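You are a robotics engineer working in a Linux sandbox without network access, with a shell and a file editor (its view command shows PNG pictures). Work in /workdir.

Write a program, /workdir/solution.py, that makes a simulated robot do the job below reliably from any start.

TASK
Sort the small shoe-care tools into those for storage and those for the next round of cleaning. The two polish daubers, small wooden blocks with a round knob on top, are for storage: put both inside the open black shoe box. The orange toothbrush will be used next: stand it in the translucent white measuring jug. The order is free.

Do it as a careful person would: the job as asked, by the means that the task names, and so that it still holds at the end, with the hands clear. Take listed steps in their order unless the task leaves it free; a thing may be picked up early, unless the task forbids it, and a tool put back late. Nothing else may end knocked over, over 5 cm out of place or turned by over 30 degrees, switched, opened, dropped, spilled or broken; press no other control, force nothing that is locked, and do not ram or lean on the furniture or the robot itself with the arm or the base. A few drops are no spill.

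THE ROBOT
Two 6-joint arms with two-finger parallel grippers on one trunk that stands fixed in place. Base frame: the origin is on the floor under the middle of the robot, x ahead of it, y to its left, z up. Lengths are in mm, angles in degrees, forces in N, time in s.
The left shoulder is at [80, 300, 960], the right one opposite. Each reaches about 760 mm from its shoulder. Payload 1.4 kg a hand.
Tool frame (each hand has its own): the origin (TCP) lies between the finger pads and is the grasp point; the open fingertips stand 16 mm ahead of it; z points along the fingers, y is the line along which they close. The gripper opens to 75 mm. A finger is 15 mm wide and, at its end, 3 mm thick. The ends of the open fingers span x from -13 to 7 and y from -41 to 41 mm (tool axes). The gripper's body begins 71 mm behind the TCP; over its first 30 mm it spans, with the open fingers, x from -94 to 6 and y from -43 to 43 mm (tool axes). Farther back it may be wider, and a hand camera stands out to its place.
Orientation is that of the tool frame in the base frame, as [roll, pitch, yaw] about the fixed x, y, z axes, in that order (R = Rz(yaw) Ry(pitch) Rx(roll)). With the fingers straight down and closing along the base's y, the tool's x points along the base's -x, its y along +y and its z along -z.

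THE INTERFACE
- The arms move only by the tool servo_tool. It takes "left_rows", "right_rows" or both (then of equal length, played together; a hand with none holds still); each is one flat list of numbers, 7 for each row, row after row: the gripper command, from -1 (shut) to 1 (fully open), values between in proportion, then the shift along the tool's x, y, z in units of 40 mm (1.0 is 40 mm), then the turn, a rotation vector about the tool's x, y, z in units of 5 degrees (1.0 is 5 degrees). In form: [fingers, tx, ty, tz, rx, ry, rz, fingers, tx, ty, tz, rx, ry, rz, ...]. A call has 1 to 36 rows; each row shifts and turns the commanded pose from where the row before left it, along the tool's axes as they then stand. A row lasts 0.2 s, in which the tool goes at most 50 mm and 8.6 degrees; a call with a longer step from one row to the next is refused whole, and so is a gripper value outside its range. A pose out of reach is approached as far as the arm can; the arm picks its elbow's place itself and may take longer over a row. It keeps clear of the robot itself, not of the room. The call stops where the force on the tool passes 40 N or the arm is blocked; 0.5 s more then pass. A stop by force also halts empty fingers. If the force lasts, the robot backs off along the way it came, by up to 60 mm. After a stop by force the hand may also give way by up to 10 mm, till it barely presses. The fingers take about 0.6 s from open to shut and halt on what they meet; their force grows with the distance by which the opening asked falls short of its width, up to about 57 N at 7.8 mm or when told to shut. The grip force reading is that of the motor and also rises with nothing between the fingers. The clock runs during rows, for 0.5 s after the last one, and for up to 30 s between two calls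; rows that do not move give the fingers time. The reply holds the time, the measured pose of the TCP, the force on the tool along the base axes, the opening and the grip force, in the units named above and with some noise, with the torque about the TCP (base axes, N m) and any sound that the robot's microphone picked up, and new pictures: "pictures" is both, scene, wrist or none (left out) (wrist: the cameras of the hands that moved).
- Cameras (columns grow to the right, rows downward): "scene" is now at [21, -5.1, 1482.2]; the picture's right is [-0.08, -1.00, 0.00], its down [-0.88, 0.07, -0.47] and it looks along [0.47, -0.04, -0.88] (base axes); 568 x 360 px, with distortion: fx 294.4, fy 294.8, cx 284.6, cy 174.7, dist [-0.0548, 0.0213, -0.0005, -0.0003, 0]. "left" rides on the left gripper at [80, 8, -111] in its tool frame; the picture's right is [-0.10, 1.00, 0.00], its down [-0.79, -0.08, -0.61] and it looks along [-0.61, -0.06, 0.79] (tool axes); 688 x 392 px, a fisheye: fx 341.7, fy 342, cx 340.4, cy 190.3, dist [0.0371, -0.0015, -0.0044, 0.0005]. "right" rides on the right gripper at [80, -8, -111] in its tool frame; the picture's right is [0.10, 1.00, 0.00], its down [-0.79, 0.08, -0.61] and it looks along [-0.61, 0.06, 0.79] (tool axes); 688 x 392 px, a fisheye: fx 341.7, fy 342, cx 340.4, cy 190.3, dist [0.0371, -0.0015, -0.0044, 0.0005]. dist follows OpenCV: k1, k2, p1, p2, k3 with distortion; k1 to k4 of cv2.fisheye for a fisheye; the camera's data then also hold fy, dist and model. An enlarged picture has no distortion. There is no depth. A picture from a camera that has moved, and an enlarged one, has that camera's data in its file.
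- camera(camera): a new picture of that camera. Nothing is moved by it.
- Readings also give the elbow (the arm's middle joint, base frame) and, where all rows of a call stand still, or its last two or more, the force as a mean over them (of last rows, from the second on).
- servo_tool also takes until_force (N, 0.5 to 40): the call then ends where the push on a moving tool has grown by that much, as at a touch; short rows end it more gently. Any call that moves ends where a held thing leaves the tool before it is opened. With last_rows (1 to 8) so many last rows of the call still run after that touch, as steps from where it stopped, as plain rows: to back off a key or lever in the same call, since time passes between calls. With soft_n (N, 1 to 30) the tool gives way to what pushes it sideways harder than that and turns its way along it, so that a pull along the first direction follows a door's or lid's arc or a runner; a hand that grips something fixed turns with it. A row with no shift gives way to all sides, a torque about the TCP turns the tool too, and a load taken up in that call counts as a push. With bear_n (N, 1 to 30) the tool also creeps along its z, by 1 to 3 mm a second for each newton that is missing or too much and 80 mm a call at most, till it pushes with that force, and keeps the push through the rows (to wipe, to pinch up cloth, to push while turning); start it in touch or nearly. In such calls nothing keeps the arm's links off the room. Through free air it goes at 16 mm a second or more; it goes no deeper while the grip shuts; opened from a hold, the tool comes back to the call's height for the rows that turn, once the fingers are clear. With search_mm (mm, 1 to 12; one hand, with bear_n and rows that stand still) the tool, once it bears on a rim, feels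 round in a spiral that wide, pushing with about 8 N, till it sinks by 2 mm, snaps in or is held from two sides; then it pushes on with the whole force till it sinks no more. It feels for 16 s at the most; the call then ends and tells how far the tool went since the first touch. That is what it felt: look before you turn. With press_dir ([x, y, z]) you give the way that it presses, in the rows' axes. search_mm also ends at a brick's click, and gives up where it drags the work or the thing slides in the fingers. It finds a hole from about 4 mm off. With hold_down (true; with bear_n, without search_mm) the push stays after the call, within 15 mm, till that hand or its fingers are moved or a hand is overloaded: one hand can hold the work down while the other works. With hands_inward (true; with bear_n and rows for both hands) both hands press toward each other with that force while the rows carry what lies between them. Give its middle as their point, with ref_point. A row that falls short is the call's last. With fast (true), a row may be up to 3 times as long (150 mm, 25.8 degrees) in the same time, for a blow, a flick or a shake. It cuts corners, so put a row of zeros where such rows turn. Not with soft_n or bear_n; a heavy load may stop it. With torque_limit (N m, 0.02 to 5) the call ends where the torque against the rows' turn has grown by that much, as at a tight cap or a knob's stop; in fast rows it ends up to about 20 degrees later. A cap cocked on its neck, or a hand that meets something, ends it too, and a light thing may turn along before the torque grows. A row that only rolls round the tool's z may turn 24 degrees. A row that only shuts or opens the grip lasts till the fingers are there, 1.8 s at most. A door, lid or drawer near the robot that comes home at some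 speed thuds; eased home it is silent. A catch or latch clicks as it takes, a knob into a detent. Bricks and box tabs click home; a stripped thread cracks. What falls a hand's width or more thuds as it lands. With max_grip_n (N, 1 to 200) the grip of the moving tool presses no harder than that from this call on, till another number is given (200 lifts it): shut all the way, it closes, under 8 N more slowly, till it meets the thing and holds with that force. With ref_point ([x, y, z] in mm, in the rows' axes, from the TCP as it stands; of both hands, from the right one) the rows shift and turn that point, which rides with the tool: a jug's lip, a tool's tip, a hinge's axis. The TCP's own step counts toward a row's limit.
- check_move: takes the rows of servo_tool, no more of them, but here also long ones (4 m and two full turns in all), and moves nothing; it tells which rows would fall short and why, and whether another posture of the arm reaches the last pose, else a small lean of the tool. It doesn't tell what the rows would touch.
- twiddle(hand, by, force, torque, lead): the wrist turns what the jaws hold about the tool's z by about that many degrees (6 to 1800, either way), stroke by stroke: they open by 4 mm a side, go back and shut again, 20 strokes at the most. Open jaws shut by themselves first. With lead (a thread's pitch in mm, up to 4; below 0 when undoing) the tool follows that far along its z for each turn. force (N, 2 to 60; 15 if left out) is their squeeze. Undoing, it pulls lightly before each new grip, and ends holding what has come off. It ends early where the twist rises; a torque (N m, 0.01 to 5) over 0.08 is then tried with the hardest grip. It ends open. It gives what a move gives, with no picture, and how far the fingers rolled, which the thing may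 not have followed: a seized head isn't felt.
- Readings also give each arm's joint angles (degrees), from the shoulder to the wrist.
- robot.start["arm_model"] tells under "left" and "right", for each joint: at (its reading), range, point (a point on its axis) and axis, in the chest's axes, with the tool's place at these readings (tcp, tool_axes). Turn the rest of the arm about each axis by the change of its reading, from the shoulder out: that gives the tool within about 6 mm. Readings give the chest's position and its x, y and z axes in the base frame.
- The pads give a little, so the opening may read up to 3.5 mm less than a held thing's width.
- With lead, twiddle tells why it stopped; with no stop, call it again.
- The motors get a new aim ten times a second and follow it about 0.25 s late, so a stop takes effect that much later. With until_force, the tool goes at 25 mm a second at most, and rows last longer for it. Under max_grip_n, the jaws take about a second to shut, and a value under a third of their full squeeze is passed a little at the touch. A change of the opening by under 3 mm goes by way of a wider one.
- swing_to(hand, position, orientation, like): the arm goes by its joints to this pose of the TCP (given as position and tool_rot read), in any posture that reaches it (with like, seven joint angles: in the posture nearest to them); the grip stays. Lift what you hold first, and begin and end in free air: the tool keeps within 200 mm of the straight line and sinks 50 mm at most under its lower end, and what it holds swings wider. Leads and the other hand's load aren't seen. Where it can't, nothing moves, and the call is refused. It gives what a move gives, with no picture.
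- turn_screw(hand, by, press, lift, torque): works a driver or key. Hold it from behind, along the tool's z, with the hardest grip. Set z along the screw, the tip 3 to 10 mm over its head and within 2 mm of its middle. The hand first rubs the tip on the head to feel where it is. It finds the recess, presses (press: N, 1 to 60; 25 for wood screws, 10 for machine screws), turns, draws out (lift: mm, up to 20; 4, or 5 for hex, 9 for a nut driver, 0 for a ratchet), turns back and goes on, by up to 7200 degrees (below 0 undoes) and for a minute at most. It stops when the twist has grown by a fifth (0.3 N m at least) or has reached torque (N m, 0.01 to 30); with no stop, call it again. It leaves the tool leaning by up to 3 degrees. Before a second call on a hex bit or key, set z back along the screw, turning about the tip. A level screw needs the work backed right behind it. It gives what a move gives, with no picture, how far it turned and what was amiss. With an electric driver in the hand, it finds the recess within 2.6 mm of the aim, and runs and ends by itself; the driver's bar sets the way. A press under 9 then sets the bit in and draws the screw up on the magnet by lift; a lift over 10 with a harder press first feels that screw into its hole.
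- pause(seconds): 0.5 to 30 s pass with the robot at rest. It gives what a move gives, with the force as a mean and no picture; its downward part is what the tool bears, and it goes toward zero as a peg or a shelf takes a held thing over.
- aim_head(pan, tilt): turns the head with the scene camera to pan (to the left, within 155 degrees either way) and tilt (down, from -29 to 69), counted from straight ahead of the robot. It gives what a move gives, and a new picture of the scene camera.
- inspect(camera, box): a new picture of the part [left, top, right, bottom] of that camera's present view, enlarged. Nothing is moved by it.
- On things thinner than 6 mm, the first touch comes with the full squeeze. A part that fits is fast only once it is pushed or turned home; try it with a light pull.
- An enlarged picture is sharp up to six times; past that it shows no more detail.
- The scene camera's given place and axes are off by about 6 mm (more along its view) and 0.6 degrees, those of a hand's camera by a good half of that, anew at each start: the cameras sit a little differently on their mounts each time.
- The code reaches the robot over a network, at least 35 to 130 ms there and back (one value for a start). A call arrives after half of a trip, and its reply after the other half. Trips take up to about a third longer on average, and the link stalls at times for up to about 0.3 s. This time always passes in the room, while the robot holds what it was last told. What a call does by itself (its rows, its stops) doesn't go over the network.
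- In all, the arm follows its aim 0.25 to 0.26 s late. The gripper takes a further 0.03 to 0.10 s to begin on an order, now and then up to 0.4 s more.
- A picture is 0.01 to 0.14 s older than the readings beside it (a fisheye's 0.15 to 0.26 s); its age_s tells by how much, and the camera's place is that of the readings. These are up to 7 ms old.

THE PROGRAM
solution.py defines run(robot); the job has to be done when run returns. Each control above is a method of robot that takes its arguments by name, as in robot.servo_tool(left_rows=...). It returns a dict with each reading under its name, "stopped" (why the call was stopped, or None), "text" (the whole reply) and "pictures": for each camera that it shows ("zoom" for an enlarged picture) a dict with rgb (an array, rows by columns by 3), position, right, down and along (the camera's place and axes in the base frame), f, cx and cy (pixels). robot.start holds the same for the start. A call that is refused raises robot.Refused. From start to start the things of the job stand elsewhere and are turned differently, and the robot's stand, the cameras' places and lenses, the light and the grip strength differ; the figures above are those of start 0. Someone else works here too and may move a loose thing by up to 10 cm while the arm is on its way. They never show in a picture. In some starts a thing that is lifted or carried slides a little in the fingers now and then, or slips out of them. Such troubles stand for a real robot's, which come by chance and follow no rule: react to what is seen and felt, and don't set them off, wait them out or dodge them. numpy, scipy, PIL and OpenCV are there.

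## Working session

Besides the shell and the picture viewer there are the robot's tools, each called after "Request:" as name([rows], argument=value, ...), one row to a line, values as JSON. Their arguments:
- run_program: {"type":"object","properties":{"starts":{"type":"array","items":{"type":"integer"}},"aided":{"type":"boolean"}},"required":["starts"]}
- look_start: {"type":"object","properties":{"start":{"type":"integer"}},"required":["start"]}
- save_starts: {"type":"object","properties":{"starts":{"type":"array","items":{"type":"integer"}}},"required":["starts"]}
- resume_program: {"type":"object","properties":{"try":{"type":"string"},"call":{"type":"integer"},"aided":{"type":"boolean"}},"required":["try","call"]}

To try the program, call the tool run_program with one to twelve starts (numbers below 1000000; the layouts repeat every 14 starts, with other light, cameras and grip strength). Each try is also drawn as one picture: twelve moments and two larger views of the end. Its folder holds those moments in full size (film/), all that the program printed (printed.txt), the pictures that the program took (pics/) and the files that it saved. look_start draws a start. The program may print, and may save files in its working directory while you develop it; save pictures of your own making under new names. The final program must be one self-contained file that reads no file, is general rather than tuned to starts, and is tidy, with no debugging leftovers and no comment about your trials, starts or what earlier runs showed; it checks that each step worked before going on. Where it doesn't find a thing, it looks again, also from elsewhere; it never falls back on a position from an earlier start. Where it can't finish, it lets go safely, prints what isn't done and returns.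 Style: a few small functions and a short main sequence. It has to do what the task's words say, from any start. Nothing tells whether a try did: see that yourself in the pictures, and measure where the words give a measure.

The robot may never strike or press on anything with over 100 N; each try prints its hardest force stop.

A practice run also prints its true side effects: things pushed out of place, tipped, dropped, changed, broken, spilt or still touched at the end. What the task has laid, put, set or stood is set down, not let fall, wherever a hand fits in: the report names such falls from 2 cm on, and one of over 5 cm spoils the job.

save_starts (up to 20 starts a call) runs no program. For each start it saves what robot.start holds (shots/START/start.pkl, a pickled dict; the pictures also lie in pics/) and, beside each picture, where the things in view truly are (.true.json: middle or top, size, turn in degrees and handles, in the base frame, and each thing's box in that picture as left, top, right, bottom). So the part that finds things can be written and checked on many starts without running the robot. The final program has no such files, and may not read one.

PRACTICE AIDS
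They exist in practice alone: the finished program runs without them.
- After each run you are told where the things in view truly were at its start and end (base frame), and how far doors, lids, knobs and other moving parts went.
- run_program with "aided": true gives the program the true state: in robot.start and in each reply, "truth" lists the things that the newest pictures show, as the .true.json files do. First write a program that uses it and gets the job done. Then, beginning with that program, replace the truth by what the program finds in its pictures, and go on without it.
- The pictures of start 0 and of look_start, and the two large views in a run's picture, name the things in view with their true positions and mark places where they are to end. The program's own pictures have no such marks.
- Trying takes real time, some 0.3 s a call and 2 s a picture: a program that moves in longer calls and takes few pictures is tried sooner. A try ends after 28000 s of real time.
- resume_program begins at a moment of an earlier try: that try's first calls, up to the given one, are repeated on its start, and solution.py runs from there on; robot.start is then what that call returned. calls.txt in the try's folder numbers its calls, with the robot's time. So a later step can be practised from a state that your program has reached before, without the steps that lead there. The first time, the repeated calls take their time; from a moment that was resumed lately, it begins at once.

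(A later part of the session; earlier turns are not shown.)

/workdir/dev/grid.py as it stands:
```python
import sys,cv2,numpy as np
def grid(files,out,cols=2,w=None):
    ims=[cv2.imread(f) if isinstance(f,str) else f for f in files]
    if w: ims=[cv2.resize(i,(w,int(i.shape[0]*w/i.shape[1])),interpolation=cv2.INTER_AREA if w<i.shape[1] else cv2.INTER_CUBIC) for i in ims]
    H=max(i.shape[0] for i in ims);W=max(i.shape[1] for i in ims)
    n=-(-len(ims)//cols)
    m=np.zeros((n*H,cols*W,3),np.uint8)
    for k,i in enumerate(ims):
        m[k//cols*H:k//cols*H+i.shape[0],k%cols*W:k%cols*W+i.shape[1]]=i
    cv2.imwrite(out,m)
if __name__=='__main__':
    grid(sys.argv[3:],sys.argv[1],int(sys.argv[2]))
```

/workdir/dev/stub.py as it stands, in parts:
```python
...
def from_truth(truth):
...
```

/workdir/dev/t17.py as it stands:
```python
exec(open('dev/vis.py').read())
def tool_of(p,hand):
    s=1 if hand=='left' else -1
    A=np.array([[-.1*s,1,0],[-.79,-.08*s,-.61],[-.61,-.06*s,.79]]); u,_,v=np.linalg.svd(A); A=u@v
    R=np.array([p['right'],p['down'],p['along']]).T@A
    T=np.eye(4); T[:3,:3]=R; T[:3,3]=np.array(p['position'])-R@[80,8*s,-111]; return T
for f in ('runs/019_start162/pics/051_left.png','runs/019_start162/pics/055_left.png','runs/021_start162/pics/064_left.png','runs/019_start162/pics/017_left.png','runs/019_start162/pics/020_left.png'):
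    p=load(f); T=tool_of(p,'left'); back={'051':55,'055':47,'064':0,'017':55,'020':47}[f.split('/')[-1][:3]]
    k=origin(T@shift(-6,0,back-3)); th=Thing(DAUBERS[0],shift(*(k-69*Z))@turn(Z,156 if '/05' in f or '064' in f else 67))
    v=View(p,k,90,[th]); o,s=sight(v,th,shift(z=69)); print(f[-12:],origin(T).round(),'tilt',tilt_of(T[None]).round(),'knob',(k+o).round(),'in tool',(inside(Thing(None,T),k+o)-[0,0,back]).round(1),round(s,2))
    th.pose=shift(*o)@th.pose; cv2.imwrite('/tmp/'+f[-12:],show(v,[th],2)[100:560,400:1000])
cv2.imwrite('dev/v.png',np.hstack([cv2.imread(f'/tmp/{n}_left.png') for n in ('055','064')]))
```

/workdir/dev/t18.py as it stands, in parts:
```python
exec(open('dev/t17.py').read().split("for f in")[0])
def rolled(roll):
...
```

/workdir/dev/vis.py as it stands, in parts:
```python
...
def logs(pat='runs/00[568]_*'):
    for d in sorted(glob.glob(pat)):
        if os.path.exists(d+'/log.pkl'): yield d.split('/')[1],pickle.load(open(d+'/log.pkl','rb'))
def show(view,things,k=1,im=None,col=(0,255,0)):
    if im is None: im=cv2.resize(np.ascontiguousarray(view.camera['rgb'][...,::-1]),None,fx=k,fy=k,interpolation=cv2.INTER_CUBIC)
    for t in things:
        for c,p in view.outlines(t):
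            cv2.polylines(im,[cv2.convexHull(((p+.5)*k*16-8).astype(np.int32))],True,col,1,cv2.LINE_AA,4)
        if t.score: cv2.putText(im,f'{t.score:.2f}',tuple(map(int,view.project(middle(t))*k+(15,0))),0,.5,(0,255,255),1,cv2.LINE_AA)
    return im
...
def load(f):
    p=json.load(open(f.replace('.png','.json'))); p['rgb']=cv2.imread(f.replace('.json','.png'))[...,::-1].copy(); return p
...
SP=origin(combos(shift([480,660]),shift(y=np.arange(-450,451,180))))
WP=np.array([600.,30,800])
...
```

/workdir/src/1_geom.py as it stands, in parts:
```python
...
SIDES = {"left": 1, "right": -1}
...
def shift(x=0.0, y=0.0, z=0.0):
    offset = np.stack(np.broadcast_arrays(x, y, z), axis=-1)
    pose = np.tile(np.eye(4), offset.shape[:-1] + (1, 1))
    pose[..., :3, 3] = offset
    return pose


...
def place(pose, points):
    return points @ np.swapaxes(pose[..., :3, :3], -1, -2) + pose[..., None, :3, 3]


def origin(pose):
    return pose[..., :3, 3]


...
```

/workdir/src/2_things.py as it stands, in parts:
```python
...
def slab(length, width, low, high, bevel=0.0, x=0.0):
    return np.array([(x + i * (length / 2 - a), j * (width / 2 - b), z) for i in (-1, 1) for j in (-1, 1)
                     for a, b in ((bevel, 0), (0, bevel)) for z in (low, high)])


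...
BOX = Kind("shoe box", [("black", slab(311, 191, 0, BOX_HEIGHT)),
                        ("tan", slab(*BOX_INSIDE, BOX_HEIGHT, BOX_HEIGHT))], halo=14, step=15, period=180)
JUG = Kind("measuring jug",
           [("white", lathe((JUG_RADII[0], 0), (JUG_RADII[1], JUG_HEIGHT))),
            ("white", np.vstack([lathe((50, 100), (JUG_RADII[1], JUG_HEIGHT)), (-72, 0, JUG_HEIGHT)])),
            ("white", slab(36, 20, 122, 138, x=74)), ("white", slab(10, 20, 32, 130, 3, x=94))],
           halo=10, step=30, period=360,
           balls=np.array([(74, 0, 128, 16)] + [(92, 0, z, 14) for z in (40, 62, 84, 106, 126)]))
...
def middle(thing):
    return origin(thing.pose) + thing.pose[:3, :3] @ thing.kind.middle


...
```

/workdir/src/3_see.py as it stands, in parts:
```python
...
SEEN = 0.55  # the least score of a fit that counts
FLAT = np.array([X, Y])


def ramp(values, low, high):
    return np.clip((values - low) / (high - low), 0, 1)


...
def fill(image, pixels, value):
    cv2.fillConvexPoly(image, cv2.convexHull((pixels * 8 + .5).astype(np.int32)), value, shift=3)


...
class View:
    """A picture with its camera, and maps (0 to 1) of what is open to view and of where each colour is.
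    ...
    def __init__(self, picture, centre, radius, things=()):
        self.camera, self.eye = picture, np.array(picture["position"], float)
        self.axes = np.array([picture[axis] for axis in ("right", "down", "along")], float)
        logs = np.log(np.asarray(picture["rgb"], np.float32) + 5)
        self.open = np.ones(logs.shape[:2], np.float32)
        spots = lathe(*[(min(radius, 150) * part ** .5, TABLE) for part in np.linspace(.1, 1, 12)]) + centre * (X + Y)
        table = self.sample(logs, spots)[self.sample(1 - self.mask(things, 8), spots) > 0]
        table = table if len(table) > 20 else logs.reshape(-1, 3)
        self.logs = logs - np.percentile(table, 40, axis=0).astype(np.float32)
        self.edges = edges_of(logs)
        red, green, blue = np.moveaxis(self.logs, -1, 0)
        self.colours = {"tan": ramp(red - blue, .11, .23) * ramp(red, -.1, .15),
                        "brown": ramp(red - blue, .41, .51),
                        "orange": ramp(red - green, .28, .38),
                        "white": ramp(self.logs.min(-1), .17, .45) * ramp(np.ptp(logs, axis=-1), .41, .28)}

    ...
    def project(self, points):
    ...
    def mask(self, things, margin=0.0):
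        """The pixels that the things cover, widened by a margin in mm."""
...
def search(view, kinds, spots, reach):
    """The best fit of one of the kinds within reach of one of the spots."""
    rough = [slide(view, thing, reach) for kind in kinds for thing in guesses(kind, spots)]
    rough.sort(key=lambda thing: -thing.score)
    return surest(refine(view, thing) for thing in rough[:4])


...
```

Request:
run_program(starts=[174,175,176,177,178,179,180,181,182,183,184,185])

```text
start 174: the program ran to its end; ended at 451 s after 212 calls; force stops 0; side effects: none; picture: runs/025_start174/film.png
truly, at the start (base frame, mm): black polish dauber middle [444.0, 24.0, 790.0], turned -87.0 degrees; shoe box middle [567.0, 227.0, 808.0], turned 89.0 degrees; brown polish dauber middle [651.0, 26.0, 790.0], turned 21.0 degrees; toothbrush middle [560.0, -90.0, 758.0], turned -19.0 degrees; measuring jug middle [521.0, -251.0, 822.0], turned 33.0 degrees; wooden shoe brush middle [715.0, -335.0, 767.0], turned -32.0 degrees; front box flap middle [680.0, 485.0, 954.0], turned to 0.1 degrees (shut -245.0, open 0.0); scrubber handle middle [711.0, -171.0, 803.0], turned to 14.9 degrees (shut 0.0, open 80.0); box lid middle [510.0, 620.0, 768.0], turned -90.0 degrees; white scrubber middle [778.0, -205.0, 778.0], turned -27.0 degrees; scrubber pad middle [771.0, -201.0, 759.0]; charging lead plug middle [795.0, 281.0, 753.0], turned 165.0 degrees
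truly, at the end (base frame, mm): black polish dauber middle [560.0, 249.0, 794.0], turned -87.0 degrees; shoe box middle [567.0, 227.0, 808.0], turned 89.0 degrees; brown polish dauber middle [566.0, 182.0, 794.0], turned -90.0 degrees; toothbrush middle [582.0, -232.0, 842.0], turned -43.0 degrees; measuring jug middle [579.0, -209.0, 822.0], turned 33.0 degrees; front box flap middle [680.0, 485.0, 954.0], turned to 0.1 degrees (shut -245.0, open 0.0); box lid middle [510.0, 620.0, 768.0], turned -90.0 degrees
truly, parts that move: front box flap turns from -245 (shut) to 0 (open) degrees: 0.1 at the start, 0.1 to 0.1 on the way, 0.1 at the end; scrubber handle turns from 0 (shut) to 80 (open) degrees: 14.9 at the start, 14.9 to 14.9 on the way, 14.9 at the end; right box flap turns from -255 (shut) to 0 (open) degrees: 0.1 at the start, 0.1 to 0.1 on the way, 0.1 at the end
ld28 rt*16 rt*21    stop: r  the held thing left the tool;  [489, -36, 904] gap 0.0
  take False gap 0.0
rt*18   take False gap 0.0
rt*18 rt22 rd*9 ld26 Done: both daubers are in the box and the toothbrush stands in the jug.

start 175: the program ran to its end; ended at 229 s after 122 calls; force stops 0; side effects: none; picture: runs/025_start175/film.png
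truly, at the start (base frame, mm): black polish dauber middle [624.0, -47.0, 790.0], turned -54.0 degrees; shoe box middle [610.0, 240.0, 808.0], turned -90.0 degrees; brown polish dauber middle [683.0, 44.0, 790.0], turned 102.0 degrees; toothbrush middle [526.0, -87.0, 758.0], turned -73.0 degrees; measuring jug middle [581.0, -378.0, 822.0], turned -21.0 degrees; box lid middle [610.0, 620.0, 768.0], turned -90.0 degrees; front box flap middle [780.0, 485.0, 954.0], turned to 0.1 degrees (shut -245.0, open 0.0); wooden shoe brush middle [815.0, -335.0, 767.0], turned -32.0 degrees; scrubber handle middle [811.0, -171.0, 803.0], turned to 14.9 degrees (shut 0.0, open 80.0)
truly, at the end (base frame, mm): black polish dauber middle [620.0, 140.0, 794.0], turned -105.0 degrees; shoe box middle [610.0, 240.0, 808.0], turned -90.0 degrees; brown polish dauber middle [608.0, 305.0, 794.0], turned 120.0 degrees; toothbrush middle [584.0, -385.0, 842.0], turned -21.0 degrees; measuring jug middle [581.0, -378.0, 822.0], turned -21.0 degrees
truly, parts that move: front box flap turns from -245 (shut) to 0 (open) degrees: 0.1 at the start, 0.1 to 0.1 on the way, 0.1 at the end; scrubber handle turns from 0 (shut) to 80 (open) degrees: 14.9 at the start, 14.9 to 14.9 on the way, 14.9 at the end; right box flap turns from -255 (shut) to 0 (open) degrees: 0.1 at the start, 0.1 to 0.1 on the way, 0.1 at the end
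ld23 rt19 rd*7   sight [-11, 7, 18] 0.51
  lower True dz 21 gap 23.7
ld19 Done: both daubers are in the box and the toothbrush stands in the jug.

start 176: the program ran to its end; ended at 266 s after 137 calls; force stops 0; side effects: none; picture: runs/025_start176/film.png
truly, at the start (base frame, mm): black polish dauber middle [644.0, -36.0, 790.0], turned 156.0 degrees; shoe box middle [512.0, 261.0, 808.0], turned -91.0 degrees; brown polish dauber middle [664.0, 31.0, 790.0], turned 67.0 degrees; toothbrush middle [512.0, -102.0, 758.0], turned 26.0 degrees; measuring jug middle [518.0, -357.0, 822.0], turned -43.0 degrees; box lid middle [560.0, 620.0, 768.0], turned -90.0 degrees; front box flap middle [730.0, 485.0, 954.0], turned to 0.1 degrees (shut -245.0, open 0.0); wooden shoe brush middle [765.0, -335.0, 767.0], turned -32.0 degrees; scrubber handle middle [761.0, -171.0, 803.0], turned to 14.9 degrees (shut 0.0, open 80.0)
truly, at the end (base frame, mm): black polish dauber middle [523.0, 209.0, 794.0], turned 102.0 degrees; shoe box middle [512.0, 261.0, 808.0], turned -91.0 degrees; brown polish dauber middle [514.0, 302.0, 794.0], turned 166.0 degrees; toothbrush middle [516.0, -335.0, 839.0], turned 33.0 degrees; measuring jug middle [518.0, -357.0, 822.0], turned -43.0 degrees; front box flap middle [730.0, 485.0, 954.0], turned to 0.1 degrees (shut -245.0, open 0.0)
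truly, parts that move: front box flap turns from -245 (shut) to 0 (open) degrees: 0.1 at the start, 0.1 to 0.1 on the way, 0.1 at the end; scrubber handle turns from 0 (shut) to 80 (open) degrees: 14.9 at the start, 14.9 to 14.9 on the way, 14.9 at the end; right box flap turns from -255 (shut) to 0 (open) degrees: 0.1 at the start, 0.1 to 0.1 on the way, 0.1 at the end
ld17 ld24 rt*22 rt22 Done: both daubers are in the box and the toothbrush stands in the jug.

start 177: the program ran to its end; ended at 199 s after 100 calls; force stops 0; side effects: none; picture: runs/025_start177/film.png
truly, at the start (base frame, mm): black polish dauber middle [571.0, -10.0, 790.0], turned -91.0 degrees; shoe box middle [530.0, 310.0, 808.0], turned -76.0 degrees; brown polish dauber middle [646.0, 7.0, 790.0], turned 162.0 degrees; toothbrush middle [518.0, 19.0, 758.0], turned -91.0 degrees; measuring jug middle [524.0, -312.0, 822.0], turned -83.0 degrees; wooden shoe brush middle [715.0, -285.0, 767.0], turned -32.0 degrees; scrubber handle middle [711.0, -121.0, 803.0], turned to 14.9 degrees (shut 0.0, open 80.0); front box flap middle [680.0, 535.0, 954.0], turned to 0.1 degrees (shut -245.0, open 0.0); box lid middle [510.0, 670.0, 768.0], turned -90.0 degrees; white scrubber middle [778.0, -155.0, 778.0], turned -27.0 degrees; scrubber pad middle [771.0, -151.0, 759.0]; charging lead plug middle [795.0, 331.0, 753.0], turned 165.0 degrees
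truly, at the end (base frame, mm): black polish dauber middle [509.0, 333.0, 794.0], turned -47.0 degrees; shoe box middle [530.0, 310.0, 808.0], turned -76.0 degrees; brown polish dauber middle [549.0, 266.0, 794.0], turned 103.0 degrees; toothbrush middle [530.0, -310.0, 839.0], turned -62.0 degrees; measuring jug middle [524.0, -312.0, 822.0], turned -83.0 degrees; front box flap middle [680.0, 535.0, 954.0], turned to 0.1 degrees (shut -245.0, open 0.0)
truly, parts that move: scrubber handle turns from 0 (shut) to 80 (open) degrees: 14.9 at the start, 14.9 to 14.9 on the way, 14.9 at the end; front box flap turns from -245 (shut) to 0 (open) degrees: 0.1 at the start, 0.1 to 0.1 on the way, 0.1 at the end; right box flap turns from -255 (shut) to 0 (open) degrees: 0.1 at the start, 0.1 to 0.1 on the way, 0.1 at the end
ld22 ld26 rt20   sight [-42, 19, 37] 0.53
  take False gap 36.0
rt22 Done: both daubers are in the box and the toothbrush stands in the jug.

start 178: the program ran to its end; ended at 18 s after 10 calls; force stops 0; side effects: none; picture: runs/025_start178/film.png
truly, at the start (base frame, mm): black polish dauber middle [579.0, 125.0, 790.0], turned -84.0 degrees; shoe box middle [560.0, 340.0, 808.0], turned -90.0 degrees; brown polish dauber middle [701.0, 137.0, 790.0], turned -11.0 degrees; toothbrush middle [561.0, 41.0, 758.0], turned -1.0 degrees; measuring jug middle [640.0, -79.0, 822.0], turned 3.0 degrees; wooden shoe brush middle [765.0, -235.0, 767.0], turned -32.0 degrees; scrubber handle middle [761.0, -71.0, 803.0], turned to 14.9 degrees (shut 0.0, open 80.0); front box flap middle [730.0, 585.0, 954.0], turned to 0.1 degrees (shut -245.0, open 0.0)
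truly, at the end (base frame, mm): black polish dauber middle [579.0, 125.0, 790.0], turned -84.0 degrees; shoe box middle [560.0, 340.0, 808.0], turned -90.0 degrees; brown polish dauber middle [701.0, 137.0, 790.0], turned -11.0 degrees; toothbrush middle [561.0, 41.0, 758.0], turned -1.0 degrees; measuring jug middle [640.0, -79.0, 822.0], turned 3.0 degrees; front box flap middle [730.0, 585.0, 954.0], turned to 0.1 degrees (shut -245.0, open 0.0)
truly, parts that move: scrubber handle turns from 0 (shut) to 80 (open) degrees: 14.9 at the start, 14.9 to 14.9 on the way, 14.9 at the end; front box flap turns from -245 (shut) to 0 (open) degrees: 0.1 at the start, 0.1 to 0.1 on the way, 0.1 at the end
S B J 0
Not done: the shoe box and the measuring jug weren't both found.

start 179: the program ran to its end; ended at 190 s after 97 calls; force stops 0; side effects: none; picture: runs/025_start179/film.png
truly, at the start (base frame, mm): black polish dauber middle [566.0, 12.0, 790.0], turned -155.0 degrees; shoe box middle [557.0, 267.0, 808.0], turned 67.0 degrees; brown polish dauber middle [649.0, -25.0, 790.0], turned -19.0 degrees; toothbrush middle [628.0, -101.0, 758.0], turned -166.0 degrees; measuring jug middle [558.0, -351.0, 822.0], turned -123.0 degrees; box lid middle [560.0, 620.0, 768.0], turned -90.0 degrees; front box flap middle [730.0, 485.0, 954.0], turned to 0.1 degrees (shut -245.0, open 0.0); wooden shoe brush middle [765.0, -335.0, 767.0], turned -32.0 degrees; scrubber handle middle [761.0, -171.0, 803.0], turned to 14.9 degrees (shut 0.0, open 80.0); white scrubber middle [828.0, -205.0, 778.0], turned -27.0 degrees
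truly, at the end (base frame, mm): black polish dauber middle [537.0, 203.0, 794.0], turned 100.0 degrees; shoe box middle [557.0, 267.0, 808.0], turned 67.0 degrees; brown polish dauber middle [584.0, 301.0, 794.0], turned 48.0 degrees; toothbrush middle [568.0, -356.0, 840.0], turned -75.0 degrees; measuring jug middle [558.0, -351.0, 822.0], turned -122.0 degrees; front box flap middle [730.0, 485.0, 954.0], turned to 0.1 degrees (shut -245.0, open 0.0)
truly, parts that move: front box flap turns from -245 (shut) to 0 (open) degrees: 0.1 at the start, 0.1 to 0.1 on the way, 0.1 at the end; scrubber handle turns from 0 (shut) to 80 (open) degrees: 14.9 at the start, 14.9 to 14.9 on the way, 14.9 at the end; right box flap turns from -255 (shut) to 0 (open) degrees: 0.1 at the start, 0.1 to 0.1 on the way, 0.1 at the end
ld16 ld25 rt15 Done: both daubers are in the box and the toothbrush stands in the jug.

start 180: the program ran to its end; ended at 244 s after 126 calls; force stops 0; side effects: none; picture: runs/025_start180/film.png
truly, at the start (base frame, mm): black polish dauber middle [617.0, 48.0, 790.0], turned -61.0 degrees; shoe box middle [593.0, 306.0, 808.0], turned 91.0 degrees; brown polish dauber middle [685.0, 73.0, 790.0], turned -152.0 degrees; toothbrush middle [711.0, -47.0, 758.0], turned -173.0 degrees; measuring jug middle [521.0, -281.0, 822.0], turned 166.0 degrees; wooden shoe brush middle [765.0, -285.0, 767.0], turned -32.0 degrees; front box flap middle [730.0, 535.0, 954.0], turned to 0.1 degrees (shut -245.0, open 0.0); scrubber handle middle [761.0, -121.0, 803.0], turned to 14.9 degrees (shut 0.0, open 80.0); box lid middle [560.0, 670.0, 768.0], turned -90.0 degrees
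truly, at the end (base frame, mm): black polish dauber middle [606.0, 205.0, 794.0], turned -120.0 degrees; shoe box middle [593.0, 306.0, 808.0], turned 91.0 degrees; brown polish dauber middle [649.0, 296.0, 794.0], turned -98.0 degrees; toothbrush middle [560.0, -284.0, 838.0], turned -25.0 degrees; measuring jug middle [521.0, -281.0, 822.0], turned 166.0 degrees; front box flap middle [730.0, 535.0, 954.0], turned to 0.1 degrees (shut -245.0, open 0.0)
truly, parts that move: front box flap turns from -245 (shut) to 0 (open) degrees: 0.1 at the start, 0.1 to 0.1 on the way, 0.1 at the end; scrubber handle turns from 0 (shut) to 80 (open) degrees: 14.9 at the start, 14.9 to 14.9 on the way, 14.9 at the end; right box flap turns from -255 (shut) to 0 (open) degrees: 0.1 at the start, 0.1 to 0.1 on the way, 0.1 at the end
ld17 ld14 rt*14 rt19 Done: both daubers are in the box and the toothbrush stands in the jug.

start 181: the program ran to its end; ended at 183 s after 91 calls; force stops 0; side effects: none; picture: runs/025_start181/film.png
truly, at the start (base frame, mm): black polish dauber middle [510.0, -3.0, 790.0], turned 157.0 degrees; shoe box middle [503.0, 263.0, 808.0], turned 1.0 degrees; brown polish dauber middle [648.0, 49.0, 790.0], turned -53.0 degrees; toothbrush middle [510.0, -155.0, 758.0], turned -180.0 degrees; measuring jug middle [470.0, -372.0, 822.0], turned 96.0 degrees; front box flap middle [680.0, 485.0, 954.0], turned to 0.1 degrees (shut -245.0, open 0.0); box lid middle [510.0, 620.0, 768.0], turned -90.0 degrees; charging lead plug middle [795.0, 281.0, 753.0], turned 165.0 degrees; wooden shoe brush middle [715.0, -335.0, 767.0], turned -32.0 degrees; scrubber handle middle [711.0, -171.0, 803.0], turned to 14.9 degrees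 (shut 0.0, open 80.0)
truly, at the end (base frame, mm): black polish dauber middle [475.0, 261.0, 794.0], turned 132.0 degrees; shoe box middle [503.0, 263.0, 808.0], turned 1.0 degrees; brown polish dauber middle [557.0, 266.0, 794.0], turned -31.0 degrees; toothbrush middle [483.0, -370.0, 842.0], turned 54.0 degrees; measuring jug middle [470.0, -373.0, 822.0], turned 96.0 degrees; front box flap middle [680.0, 485.0, 954.0], turned to 0.1 degrees (shut -245.0, open 0.0); box lid middle [510.0, 620.0, 768.0], turned -90.0 degrees
truly, parts that move: front box flap turns from -245 (shut) to 0 (open) degrees: 0.1 at the start, 0.1 to 0.1 on the way, 0.1 at the end; scrubber handle turns from 0 (shut) to 80 (open) degrees: 14.9 at the start, 14.9 to 14.9 on the way, 14.9 at the end; right box flap turns from -255 (shut) to 0 (open) degrees: 0.1 at the start, 0.1 to 0.1 on the way, 0.1 at the end
ld25 ld27 rt15 Done: both daubers are in the box and the toothbrush stands in the jug.

start 182: the program ran to its end; ended at 418 s after 203 calls; force stops 2, the hardest at 40 N; side effects: none; picture: runs/025_start182/film.png
truly, at the start (base frame, mm): black polish dauber middle [464.0, -1.0, 790.0], turned -83.0 degrees; shoe box middle [584.0, 243.0, 808.0], turned -79.0 degrees; brown polish dauber middle [686.0, 21.0, 790.0], turned 33.0 degrees; toothbrush middle [518.0, -98.0, 758.0], turned 29.0 degrees; measuring jug middle [553.0, -283.0, 822.0], turned 172.0 degrees; box lid middle [560.0, 620.0, 768.0], turned -90.0 degrees; wooden shoe brush middle [765.0, -335.0, 767.0], turned -32.0 degrees; front box flap middle [730.0, 485.0, 954.0], turned to 0.1 degrees (shut -245.0, open 0.0); scrubber handle middle [761.0, -171.0, 803.0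], turned to 14.9 degrees (shut 0.0, open 80.0)
truly, at the end (base frame, mm): black polish dauber middle [564.0, 259.0, 794.0], turned 13.0 degrees; shoe box middle [584.0, 243.0, 808.0], turned -79.0 degrees; brown polish dauber middle [592.0, 340.0, 794.0], turned 105.0 degrees; toothbrush middle [585.0, -295.0, 841.0], turned -42.0 degrees; measuring jug middle [553.0, -283.0, 822.0], turned 172.0 degrees; front box flap middle [730.0, 485.0, 954.0], turned to 0.1 degrees (shut -245.0, open 0.0)
truly, parts that move: front box flap turns from -245 (shut) to 0 (open) degrees: 0.1 at the start, 0.1 to 0.1 on the way, 0.1 at the end; scrubber handle turns from 0 (shut) to 80 (open) degrees: 14.9 at the start, 14.9 to 14.9 on the way, 14.9 at the end; right box flap turns from -255 (shut) to 0 (open) degrees: 0.1 at the start, 0.1 to 0.1 on the way, 0.1 at the end
ld27 ld17 rt*19   sight [8, -47, -21] 0.83
  sight [17, -38, -2] 0.67
  take False gap 35.9
rt*10   take False gap 0.0
rt*10 rt22    stop: r  the force on the tool passed i [488, 2, 770] gap 8.1
  take False gap 8.1
rt20    stop: r  the force on the tool passed i [521, -14, 769] gap 8.1
  take False gap 8.1
rt15 Done: both daubers are in the box and the toothbrush stands in the jug.

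start 183: the program ran to its end; ended at 180 s after 95 calls; force stops 0; side effects: none; picture: runs/025_start183/film.png
truly, at the start (base frame, mm): black polish dauber middle [475.0, 112.0, 790.0], turned -171.0 degrees; shoe box middle [528.0, 371.0, 808.0], turned 80.0 degrees; brown polish dauber middle [626.0, 121.0, 790.0], turned -107.0 degrees; toothbrush middle [528.0, -21.0, 758.0], turned -174.0 degrees; measuring jug middle [540.0, -249.0, 822.0], turned 179.0 degrees; wooden shoe brush middle [765.0, -235.0, 767.0], turned -32.0 degrees; scrubber handle middle [761.0, -71.0, 803.0], turned to 14.9 degrees (shut 0.0, open 80.0); front box flap middle [730.0, 585.0, 954.0], turned to 0.1 degrees (shut -245.0, open 0.0)
truly, at the end (base frame, mm): black polish dauber middle [537.0, 383.0, 794.0], turned 62.0 degrees; shoe box middle [528.0, 371.0, 808.0], turned 80.0 degrees; brown polish dauber middle [552.0, 428.0, 794.0], turned -54.0 degrees; toothbrush middle [562.0, -260.0, 839.0], turned -69.0 degrees; measuring jug middle [540.0, -247.0, 822.0], turned 177.0 degrees
truly, parts that move: scrubber handle turns from 0 (shut) to 80 (open) degrees: 14.9 at the start, 14.9 to 14.9 on the way, 14.9 at the end; front box flap turns from -245 (shut) to 0 (open) degrees: 0.1 at the start, 0.1 to 0.1 on the way, 0.1 at the end; right box flap turns from -255 (shut) to 0 (open) degrees: 0.1 at the start, 0.1 to 0.1 on the way, 0.1 at the end
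ld24 ld28 rt15 Done: both daubers are in the box and the toothbrush stands in the jug.

start 184: the program ran to its end; ended at 184 s after 93 calls; force stops 0; side effects: none; picture: runs/025_start184/film.png
truly, at the start (base frame, mm): black polish dauber middle [501.0, 69.0, 790.0], turned 166.0 degrees; shoe box middle [593.0, 280.0, 808.0], turned 80.0 degrees; brown polish dauber middle [705.0, -9.0, 790.0], turned -170.0 degrees; toothbrush middle [586.0, -97.0, 758.0], turned 162.0 degrees; measuring jug middle [523.0, -284.0, 822.0], turned 141.0 degrees; wooden shoe brush middle [765.0, -285.0, 767.0], turned -32.0 degrees; front box flap middle [730.0, 535.0, 954.0], turned to 0.1 degrees (shut -245.0, open 0.0); scrubber handle middle [761.0, -121.0, 803.0], turned to 14.9 degrees (shut 0.0, open 80.0); box lid middle [560.0, 670.0, 768.0], turned -90.0 degrees
truly, at the end (base frame, mm): black polish dauber middle [597.0, 172.0, 794.0], turned 65.0 degrees; shoe box middle [593.0, 280.0, 808.0], turned 80.0 degrees; brown polish dauber middle [625.0, 296.0, 794.0], turned -85.0 degrees; toothbrush middle [537.0, -308.0, 839.0], turned -86.0 degrees; measuring jug middle [523.0, -283.0, 822.0], turned 141.0 degrees; front box flap middle [730.0, 535.0, 954.0], turned to 0.1 degrees (shut -245.0, open 0.0)
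truly, parts that move: front box flap turns from -245 (shut) to 0 (open) degrees: 0.1 at the start, 0.1 to 0.1 on the way, 0.1 at the end; scrubber handle turns from 0 (shut) to 80 (open) degrees: 14.9 at the start, 14.9 to 14.9 on the way, 14.9 at the end; right box flap turns from -255 (shut) to 0 (open) degrees: 0.1 at the start, 0.1 to 0.1 on the way, 0.1 at the end
ld24 ld16 rt15 Done: both daubers are in the box and the toothbrush stands in the jug.

start 185: the program ran to its end; ended at 302 s after 157 calls; force stops 0; side effects: none; picture: runs/025_start185/film.png
truly, at the start (base frame, mm): black polish dauber middle [560.0, 116.0, 790.0], turned -59.0 degrees; shoe box middle [565.0, 282.0, 808.0], turned -1.0 degrees; brown polish dauber middle [664.0, 122.0, 790.0], turned -35.0 degrees; toothbrush middle [615.0, -18.0, 758.0], turned 1.0 degrees; measuring jug middle [482.0, -236.0, 822.0], turned 126.0 degrees; wooden shoe brush middle [715.0, -235.0, 767.0], turned -32.0 degrees; scrubber handle middle [711.0, -71.0, 803.0], turned to 14.9 degrees (shut 0.0, open 80.0); front box flap middle [680.0, 585.0, 954.0], turned to 0.1 degrees (shut -245.0, open 0.0); white scrubber middle [778.0, -105.0, 778.0], turned -27.0 degrees; scrubber pad middle [771.0, -101.0, 759.0]
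truly, at the end (base frame, mm): black polish dauber middle [503.0, 281.0, 794.0], turned -107.0 degrees; shoe box middle [565.0, 282.0, 808.0], turned -1.0 degrees; brown polish dauber middle [627.0, 297.0, 794.0], turned -46.0 degrees; toothbrush middle [513.0, -250.0, 843.0], turned -3.0 degrees; measuring jug middle [482.0, -236.0, 822.0], turned 126.0 degrees; front box flap middle [680.0, 585.0, 954.0], turned to 0.1 degrees (shut -245.0, open 0.0)
truly, parts that move: scrubber handle turns from 0 (shut) to 80 (open) degrees: 14.9 at the start, 14.9 to 14.9 on the way, 14.9 at the end; front box flap turns from -245 (shut) to 0 (open) degrees: 0.1 at the start, 0.1 to 0.1 on the way, 0.1 at the end; right box flap turns from -255 (shut) to 0 (open) degrees: 0.1 at the start, 0.1 to 0.1 on the way, 0.1 at the end
ld22 ld24 rt*13    stop: r  the held thing left the tool;  [561, -6, 893] gap 0.0
  take False gap 0.0
rt*19 rt22 Done: both daubers are in the box and the toothbrush stands in the jug.
```

```bash
cd /workdir && ls runs/025_start178/pics | grep png | tr '\n' ' '; cat > dev/t19.py <<'E'
exec(open('dev/vis.py').read())
ims=[]
for f,pan in zip(sorted(glob.glob(sys.argv[1]+'/pics/*_zoom.png'))[:3],(0,25,-25)):
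    p=load(f); v=View(p,np.array([600,30+8*pan,800.]),620,[])
    b,j=search(v,[BOX],SP,130),search(v,[JUG],SP,130); print(f,middle(b).round(),b.score,middle(j).round(),j.score)
    ims.append(cv2.resize(show(v,[b,j]),(640,406)))
    if pan==0: w=v
ims.append(cv2.resize(np.dstack([w.colours['white'],w.colours['tan'],w.colours['orange']])*255,(640,406)).astype(np.uint8))
cv2.imwrite('dev/v.png',np.vstack([np.hstack(ims[:2]),np.hstack(ims[2:])]))
E
python3 dev/t19.py runs/025_start178; grep -h knob runs/025_*/trace.txt
```

```text
000_left.png 000_right.png 000_scene.png 006_scene.png 007_zoom.png 008_scene.png 009_zoom.png 010_scene.png 011_zoom.png runs/025_start178/pics/007_zoom.png [567. 346. 808.] 0.9079878330230713 [ 692. -545.  822.] 0.22289520502090454
runs/025_start178/pics/009_zoom.png [563. 347. 808.] 0.8942402601242065 [641. -75. 822.] 0.1408248096704483
runs/025_start178/pics/011_zoom.png [568. 343. 808.] 0.9738508462905884 [ 754. -569.  822.] 0.30045127868652344
  knob [-7, 2, -4] 0.89 gap 23.0 tilt 2 left
  knob [-5, 2, -2] 0.63 gap 24.4 tilt 51 right
  knob [-5, 1, -2] 0.86 gap 23.0 tilt 33 left
  knob [-7, -1, -4] 0.85 gap 24.4 tilt 51 left
  knob [-3, 3, -1] 0.36 gap 23.7 tilt 66 right
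  knob [-9, 0, -1] 0.80 gap 24.1 tilt 51 left
  knob [-10, 0, -6] 0.88 gap 22.2 tilt 51 left
  knob [-6, 1, -3] 0.91 gap 22.2 tilt 54 left
  knob [-10, 0, -1] 0.91 gap 23.5 tilt 45 left
  knob [-12, -1, -3] 0.96 gap 23.5 tilt 30 left
  knob [-10, -1, -7] 0.80 gap 23.0 tilt 57 left
  knob [-4, 1, -6] 0.88 gap 23.0 tilt 39 left
  knob [-7, 1, -12] 0.89 gap 22.6 tilt 38 left
  knob [-5, 0, -7] 0.80 gap 22.8 tilt 66 left
  knob [-6, 2, -3] 0.95 gap 24.0 tilt 42 left
  knob [-7, 1, -4] 0.94 gap 24.3 tilt 21 left
  knob [-13, 0, -3] 0.81 gap 23.5 tilt 9 left
  knob [-3, -1, -1] 0.79 gap 23.0 tilt 66 left
  knob [-7, 2, 1] 0.72 gap 23.7 tilt 54 left
  knob [-7, 0, -4] 0.91 gap 23.0 tilt 3 left
  knob [-4, 1, -1] 0.81 gap 23.9 tilt 42 left
  knob [-6, 0, -3] 0.82 gap 23.4 tilt 63 left
  knob [-7, -3, -4] 0.63 gap 24.3 tilt 60 left
  knob [-11, 0, -2] 0.73 gap 24.3 tilt 33 left
```

View /workdir/dev/v.png

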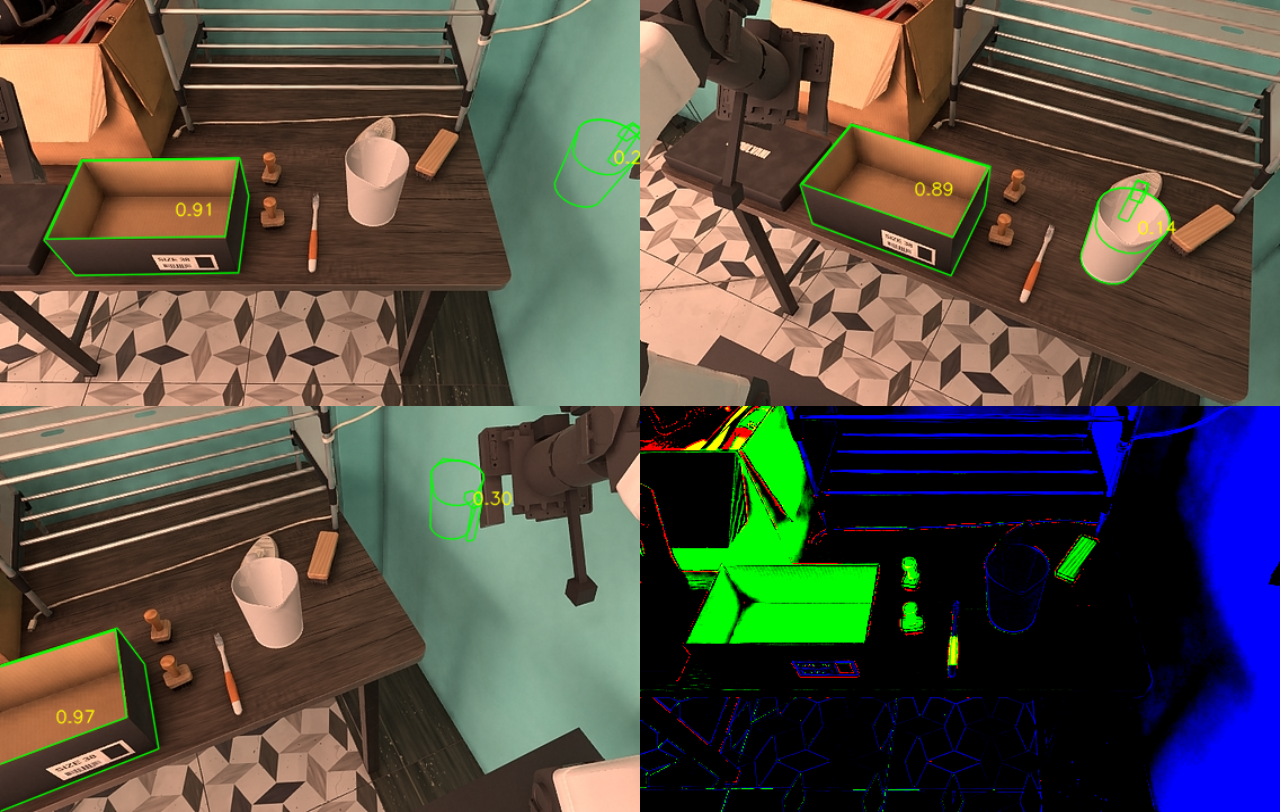

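Request:
save_starts(starts=[1000,1001,1002,1003,1004,1005,1006,1007,1008,1009,1010,1011,1012,1013,1014,1015,1016,1017,1018,1019])

```text
shots/1000: start.pkl, pics/000_scene.true.json, pics/000_right.true.json, pics/000_left.true.json
shots/1001: start.pkl, pics/000_scene.true.json, pics/000_right.true.json, pics/000_left.true.json
shots/1002: start.pkl, pics/000_scene.true.json, pics/000_right.true.json, pics/000_left.true.json
shots/1003: start.pkl, pics/000_scene.true.json, pics/000_right.true.json, pics/000_left.true.json
shots/1004: start.pkl, pics/000_scene.true.json, pics/000_right.true.json, pics/000_left.true.json
shots/1005: start.pkl, pics/000_scene.true.json, pics/000_right.true.json, pics/000_left.true.json
shots/1006: start.pkl, pics/000_scene.true.json, pics/000_right.true.json, pics/000_left.true.json
shots/1007: start.pkl, pics/000_scene.true.json, pics/000_right.true.json, pics/000_left.true.json
shots/1008: start.pkl, pics/000_scene.true.json, pics/000_right.true.json, pics/000_left.true.json
shots/1009: start.pkl, pics/000_scene.true.json, pics/000_right.true.json, pics/000_left.true.json
shots/1010: start.pkl, pics/000_scene.true.json, pics/000_right.true.json, pics/000_left.true.json
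shots/1011: start.pkl, pics/000_scene.true.json, pics/000_right.true.json, pics/000_left.true.json
shots/1012: start.pkl, pics/000_scene.true.json, pics/000_right.true.json, pics/000_left.true.json
shots/1013: start.pkl, pics/000_scene.true.json, pics/000_right.true.json, pics/000_left.true.json
shots/1014: start.pkl, pics/000_scene.true.json, pics/000_right.true.json, pics/000_left.true.json
shots/1015: start.pkl, pics/000_scene.true.json, pics/000_right.true.json, pics/000_left.true.json
shots/1016: start.pkl, pics/000_scene.true.json, pics/000_right.true.json, pics/000_left.true.json
shots/1017: start.pkl, pics/000_scene.true.json, pics/000_right.true.json, pics/000_left.true.json
shots/1018: start.pkl, pics/000_scene.true.json, pics/000_right.true.json, pics/000_left.true.json
shots/1019: start.pkl, pics/000_scene.true.json, pics/000_right.true.json, pics/000_left.true.json
```

```bash
cd /workdir && ls shots | tr '\n' ' '; ls shots/1000 shots/1000/pics; du -sh runs shots; df -h . | tail -1
```

```text
0 1 10 1000 1001 1002 1003 1004 1005 1006 1007 1008 1009 1010 1011 1012 1013 1014 1015 1016 1017 1018 1019 11 12 13 2 3 4 5 6 7 8 9 shots/1000:
pics
start.pkl

shots/1000/pics:
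000_left.json
000_left.png
000_left.true.json
000_right.json
000_right.png
000_right.true.json
000_scene.json
000_scene.png
000_scene.true.json
2.6G	runs
107M	shots
/dev/vda        252G  4.1G   78G   6% /
```

```bash
cd /workdir && cat > dev/t20.py <<'E'
exec(open('dev/vis.py').read())
seen={}
for d in sorted(glob.glob('runs/0*_start*')):
    s=int(d.split('start')[1]); o=sorted(glob.glob(d+'/pics/00[67]_zoom.png'))
    if s not in seen and o and int(d[5:8])>=8 and json.load(open(o[0][:-3]+'json'))['f']<700: seen[s]=o[0]
rows=[]
for s,f in seen.items():
    sc=from_truth(json.load(open(f'shots/{s%14}/pics/000_scene.true.json'))['things'])
    p=load(f); v=View(p,WP,620,[]); L=np.log(p['rgb'].astype(np.float32)+5); tab=(L-v.logs)[0,0]
    def med(m): return np.median(v.logs[cv2.erode(m,np.ones((5,5)))>0],0)
    jug=med(v.mask([sc.jug]))
    m=np.zeros_like(v.open); fill(m,v.project(place(sc.box.pose,slab(250,140,116,116))),1); box=med(m)
    wall=np.median(v.logs[100:300,-40:].reshape(-1,3),0)
    c=lambda x:[x[1],x[0]-x[1],x[1]-x[2]]
    rows.append([s,*c(tab),*c(jug),*c(box),*c(wall),*c(jug+tab)[1:]])
R=np.array(rows); np.set_printoptions(precision=2,suppress=True,linewidth=200)
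print(len(R)); print('      table G,R-G,G-B | jug rel | box rel | wall rel | jug abs')
for q in (0,5,50,95,100): print(q,np.percentile(R[:,1:],q,0))
print(R[np.argsort(-np.abs(R[:,13]+R[:,14]))[:6]])
pickle.dump(seen,open('dev/seen.pkl','wb'))
import itertools
for i,n in ((5,'jug rg'),(6,'jug gb'),(8,'box rg'),(9,'box gb')):
    print(n,'slope vs table',np.polyfit(R[:,2+(i%3==0)],R[:,i],1))
E
python3 dev/t20.py
```

```text
95
      table G,R-G,G-B | jug rel | box rel | wall rel | jug abs
0 [ 3.81  0.    0.05  1.1  -0.13 -0.15  0.44  0.1   0.17  0.89 -0.66 -0.16 -0.09 -0.06]
5 [ 3.91  0.06  0.07  1.13 -0.12 -0.14  0.48  0.11  0.17  0.91 -0.65 -0.15 -0.04 -0.05]
50 [ 4.04  0.11  0.12  1.18 -0.1  -0.12  0.59  0.13  0.19  1.03 -0.62 -0.13  0.01  0.  ]
95 [ 4.16  0.17  0.18  1.25 -0.09 -0.1   0.67  0.15  0.21  1.14 -0.58 -0.11  0.06  0.04]
100 [ 4.21  0.39  0.27  1.27 -0.08 -0.09  0.7   0.15  0.22  1.17 -0.57 -0.1   0.25  0.15]
[[178.     4.01   0.39   0.27   1.16  -0.13  -0.12   0.58   0.1    0.2    1.15  -0.61  -0.13   0.25   0.15]
 [  0.     4.08   0.26   0.23   1.22  -0.12  -0.14   0.61   0.11   0.19   1.    -0.64  -0.14   0.14   0.09]
 [  2.     4.09   0.     0.05   1.23  -0.09  -0.11   0.7    0.13   0.19   1.12  -0.58  -0.12  -0.09  -0.06]
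 [121.     3.95   0.18   0.21   1.21  -0.1   -0.15   0.56   0.13   0.17   1.06  -0.62  -0.16   0.07   0.07]
 [132.     4.06   0.14   0.21   1.18  -0.11  -0.14   0.58   0.12   0.19   0.89  -0.64  -0.14   0.04   0.07]
 [184.     3.81   0.18   0.14   1.27  -0.11  -0.11   0.66   0.12   0.2    1.13  -0.63  -0.12   0.07   0.03]]
jug rg slope vs table [-0.15 -0.09]
jug gb slope vs table [-0.19 -0.1 ]
box rg slope vs table [-0.11  0.14]
box gb slope vs table [-0.09  0.2 ]
```

```bash
cd /workdir && cat > dev/t21.py <<'E'
exec(open('dev/t17.py').read().split("for f in")[0])
rows=[];F=[]
for d in sorted(glob.glob('runs/01[3-9]_start*')+glob.glob('runs/025_start*')):
    for hand in SIDES:
        fs=[f for f in sorted(glob.glob(d+f'/pics/*_{hand}.png')) if '/000_' not in f]; C=[]
        for f in fs:
            p=load(f); T=tool_of(p,hand)
            if T[2,3]>900 : continue
            k=origin(T@shift(0,0,55)); v=View(p,k,90,[]); tab=(np.log(p['rgb'].astype(np.float32)+5)-v.logs)[0,0]
            rows.append([tab[1],tab[0]-tab[1],tab[1]-tab[2]]); F.append(f)
R=np.array(rows); np.set_printoptions(precision=2,suppress=True); print(len(R))
for q in (0,1,5,50,95,99,100): print(q,np.percentile(R,q,0))
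dev=np.abs(R[:,1]-.1)+np.abs(R[:,2]-.12); o=np.argsort(-dev)[:40]
pick=[];done=set()
for i in o:
    key=F[i].split('/')[1]
    if key not in done: done.add(key); pick.append(i)
ims=[]
for i in pick[:9]:
    im=cv2.resize(cv2.imread(F[i]),(420,240)); cv2.putText(im,F[i][9:-4].replace('/pics','')+str(R[i]),(2,14),0,.45,(0,255,255)); ims.append(im)
cv2.imwrite('dev/v.png',np.vstack([np.hstack(ims[i:i+3]) for i in (0,3,6)]))
E
python3 dev/t21.py
```

```text
625
0 [ 3.   -0.15 -0.01]
1 [ 3.37 -0.06  0.01]
5 [ 3.76 -0.02  0.04]
50 [4.03 0.06 0.1 ]
95 [4.25 0.12 0.17]
99 [4.33 0.15 0.22]
100 [4.43 0.17 0.27]
```

View /workdir/dev/v.png

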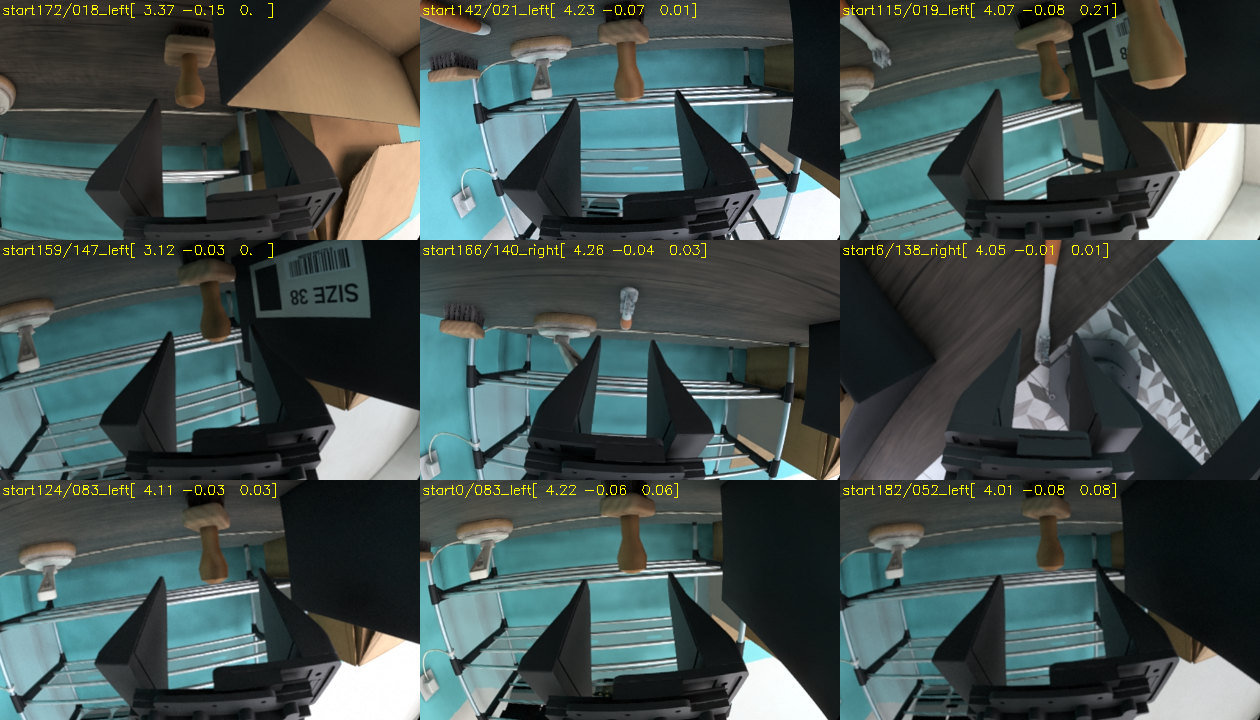

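```bash
cd /workdir && python3 - <<'E'
def sub(p,a,b):
    s=open(p).read(); assert s.count(a)==1,(p,a,s.count(a)); open(p,'w').write(s.replace(a,b))
p='src/3_see.py'
sub(p,"FLAT = np.array([X, Y])\n","FLAT = np.array([X, Y])\nTABLE_TINT = np.float32([.09, 0, -.11])  # its red, green and blue against white, as logarithms\n")
sub(p,"ramp(np.ptp(logs, axis=-1), .41, .28)}","ramp(np.ptp(self.logs + TABLE_TINT, -1), .41, .28)}")
E
awk 'length>120' src/*; python3 dev/t19.py runs/025_start178
```

```text
runs/025_start178/pics/007_zoom.png [567. 346. 808.] 0.9079878330230713 [647. -73. 822.] 0.8485766649246216
runs/025_start178/pics/009_zoom.png [563. 347. 808.] 0.8942402601242065 [643. -79. 822.] 0.8216765522956848
runs/025_start178/pics/011_zoom.png [568. 343. 808.] 0.9738508462905884 [649. -77. 822.] 0.8652703762054443
```

Request:
save_starts(starts=[1020,1021,1022,1023,1024,1025,1026,1027,1028,1029,1030,1031,1032,1033,1034,1035,1036,1037,1038,1039])

```text
shots/1020: start.pkl, pics/000_scene.true.json, pics/000_right.true.json, pics/000_left.true.json
shots/1021: start.pkl, pics/000_scene.true.json, pics/000_right.true.json, pics/000_left.true.json
shots/1022: start.pkl, pics/000_scene.true.json, pics/000_right.true.json, pics/000_left.true.json
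shots/1023: start.pkl, pics/000_scene.true.json, pics/000_right.true.json, pics/000_left.true.json
shots/1024: start.pkl, pics/000_scene.true.json, pics/000_right.true.json, pics/000_left.true.json
shots/1025: start.pkl, pics/000_scene.true.json, pics/000_right.true.json, pics/000_left.true.json
shots/1026: start.pkl, pics/000_scene.true.json, pics/000_right.true.json, pics/000_left.true.json
shots/1027: start.pkl, pics/000_scene.true.json, pics/000_right.true.json, pics/000_left.true.json
shots/1028: start.pkl, pics/000_scene.true.json, pics/000_right.true.json, pics/000_left.true.json
shots/1029: start.pkl, pics/000_scene.true.json, pics/000_right.true.json, pics/000_left.true.json
shots/1030: start.pkl, pics/000_scene.true.json, pics/000_right.true.json, pics/000_left.true.json
shots/1031: start.pkl, pics/000_scene.true.json, pics/000_right.true.json, pics/000_left.true.json
shots/1032: start.pkl, pics/000_scene.true.json, pics/000_right.true.json, pics/000_left.true.json
shots/1033: start.pkl, pics/000_scene.true.json, pics/000_right.true.json, pics/000_left.true.json
shots/1034: start.pkl, pics/000_scene.true.json, pics/000_right.true.json, pics/000_left.true.json
shots/1035: start.pkl, pics/000_scene.true.json, pics/000_right.true.json, pics/000_left.true.json
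shots/1036: start.pkl, pics/000_scene.true.json, pics/000_right.true.json, pics/000_left.true.json
shots/1037: start.pkl, pics/000_scene.true.json, pics/000_right.true.json, pics/000_left.true.json
shots/1038: start.pkl, pics/000_scene.true.json, pics/000_right.true.json, pics/000_left.true.json
shots/1039: start.pkl, pics/000_scene.true.json, pics/000_right.true.json, pics/000_left.true.json
```

Request:
save_starts(starts=[1040,1041,1042,1043,1044,1045,1046,1047,1048,1049,1050,1051,1052,1053,1054,1055,1056,1057,1058,1059])

```text
shots/1040: start.pkl, pics/000_scene.true.json, pics/000_right.true.json, pics/000_left.true.json
shots/1041: start.pkl, pics/000_scene.true.json, pics/000_right.true.json, pics/000_left.true.json
shots/1042: start.pkl, pics/000_scene.true.json, pics/000_right.true.json, pics/000_left.true.json
shots/1043: start.pkl, pics/000_scene.true.json, pics/000_right.true.json, pics/000_left.true.json
shots/1044: start.pkl, pics/000_scene.true.json, pics/000_right.true.json, pics/000_left.true.json
shots/1045: start.pkl, pics/000_scene.true.json, pics/000_right.true.json, pics/000_left.true.json
shots/1046: start.pkl, pics/000_scene.true.json, pics/000_right.true.json, pics/000_left.true.json
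shots/1047: start.pkl, pics/000_scene.true.json, pics/000_right.true.json, pics/000_left.true.json
shots/1048: start.pkl, pics/000_scene.true.json, pics/000_right.true.json, pics/000_left.true.json
shots/1049: start.pkl, pics/000_scene.true.json, pics/000_right.true.json, pics/000_left.true.json
shots/1050: start.pkl, pics/000_scene.true.json, pics/000_right.true.json, pics/000_left.true.json
shots/1051: start.pkl, pics/000_scene.true.json, pics/000_right.true.json, pics/000_left.true.json
shots/1052: start.pkl, pics/000_scene.true.json, pics/000_right.true.json, pics/000_left.true.json
shots/1053: start.pkl, pics/000_scene.true.json, pics/000_right.true.json, pics/000_left.true.json
shots/1054: start.pkl, pics/000_scene.true.json, pics/000_right.true.json, pics/000_left.true.json
shots/1055: start.pkl, pics/000_scene.true.json, pics/000_right.true.json, pics/000_left.true.json
shots/1056: start.pkl, pics/000_scene.true.json, pics/000_right.true.json, pics/000_left.true.json
shots/1057: start.pkl, pics/000_scene.true.json, pics/000_right.true.json, pics/000_left.true.json
shots/1058: start.pkl, pics/000_scene.true.json, pics/000_right.true.json, pics/000_left.true.json
shots/1059: start.pkl, pics/000_scene.true.json, pics/000_right.true.json, pics/000_left.true.json
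```

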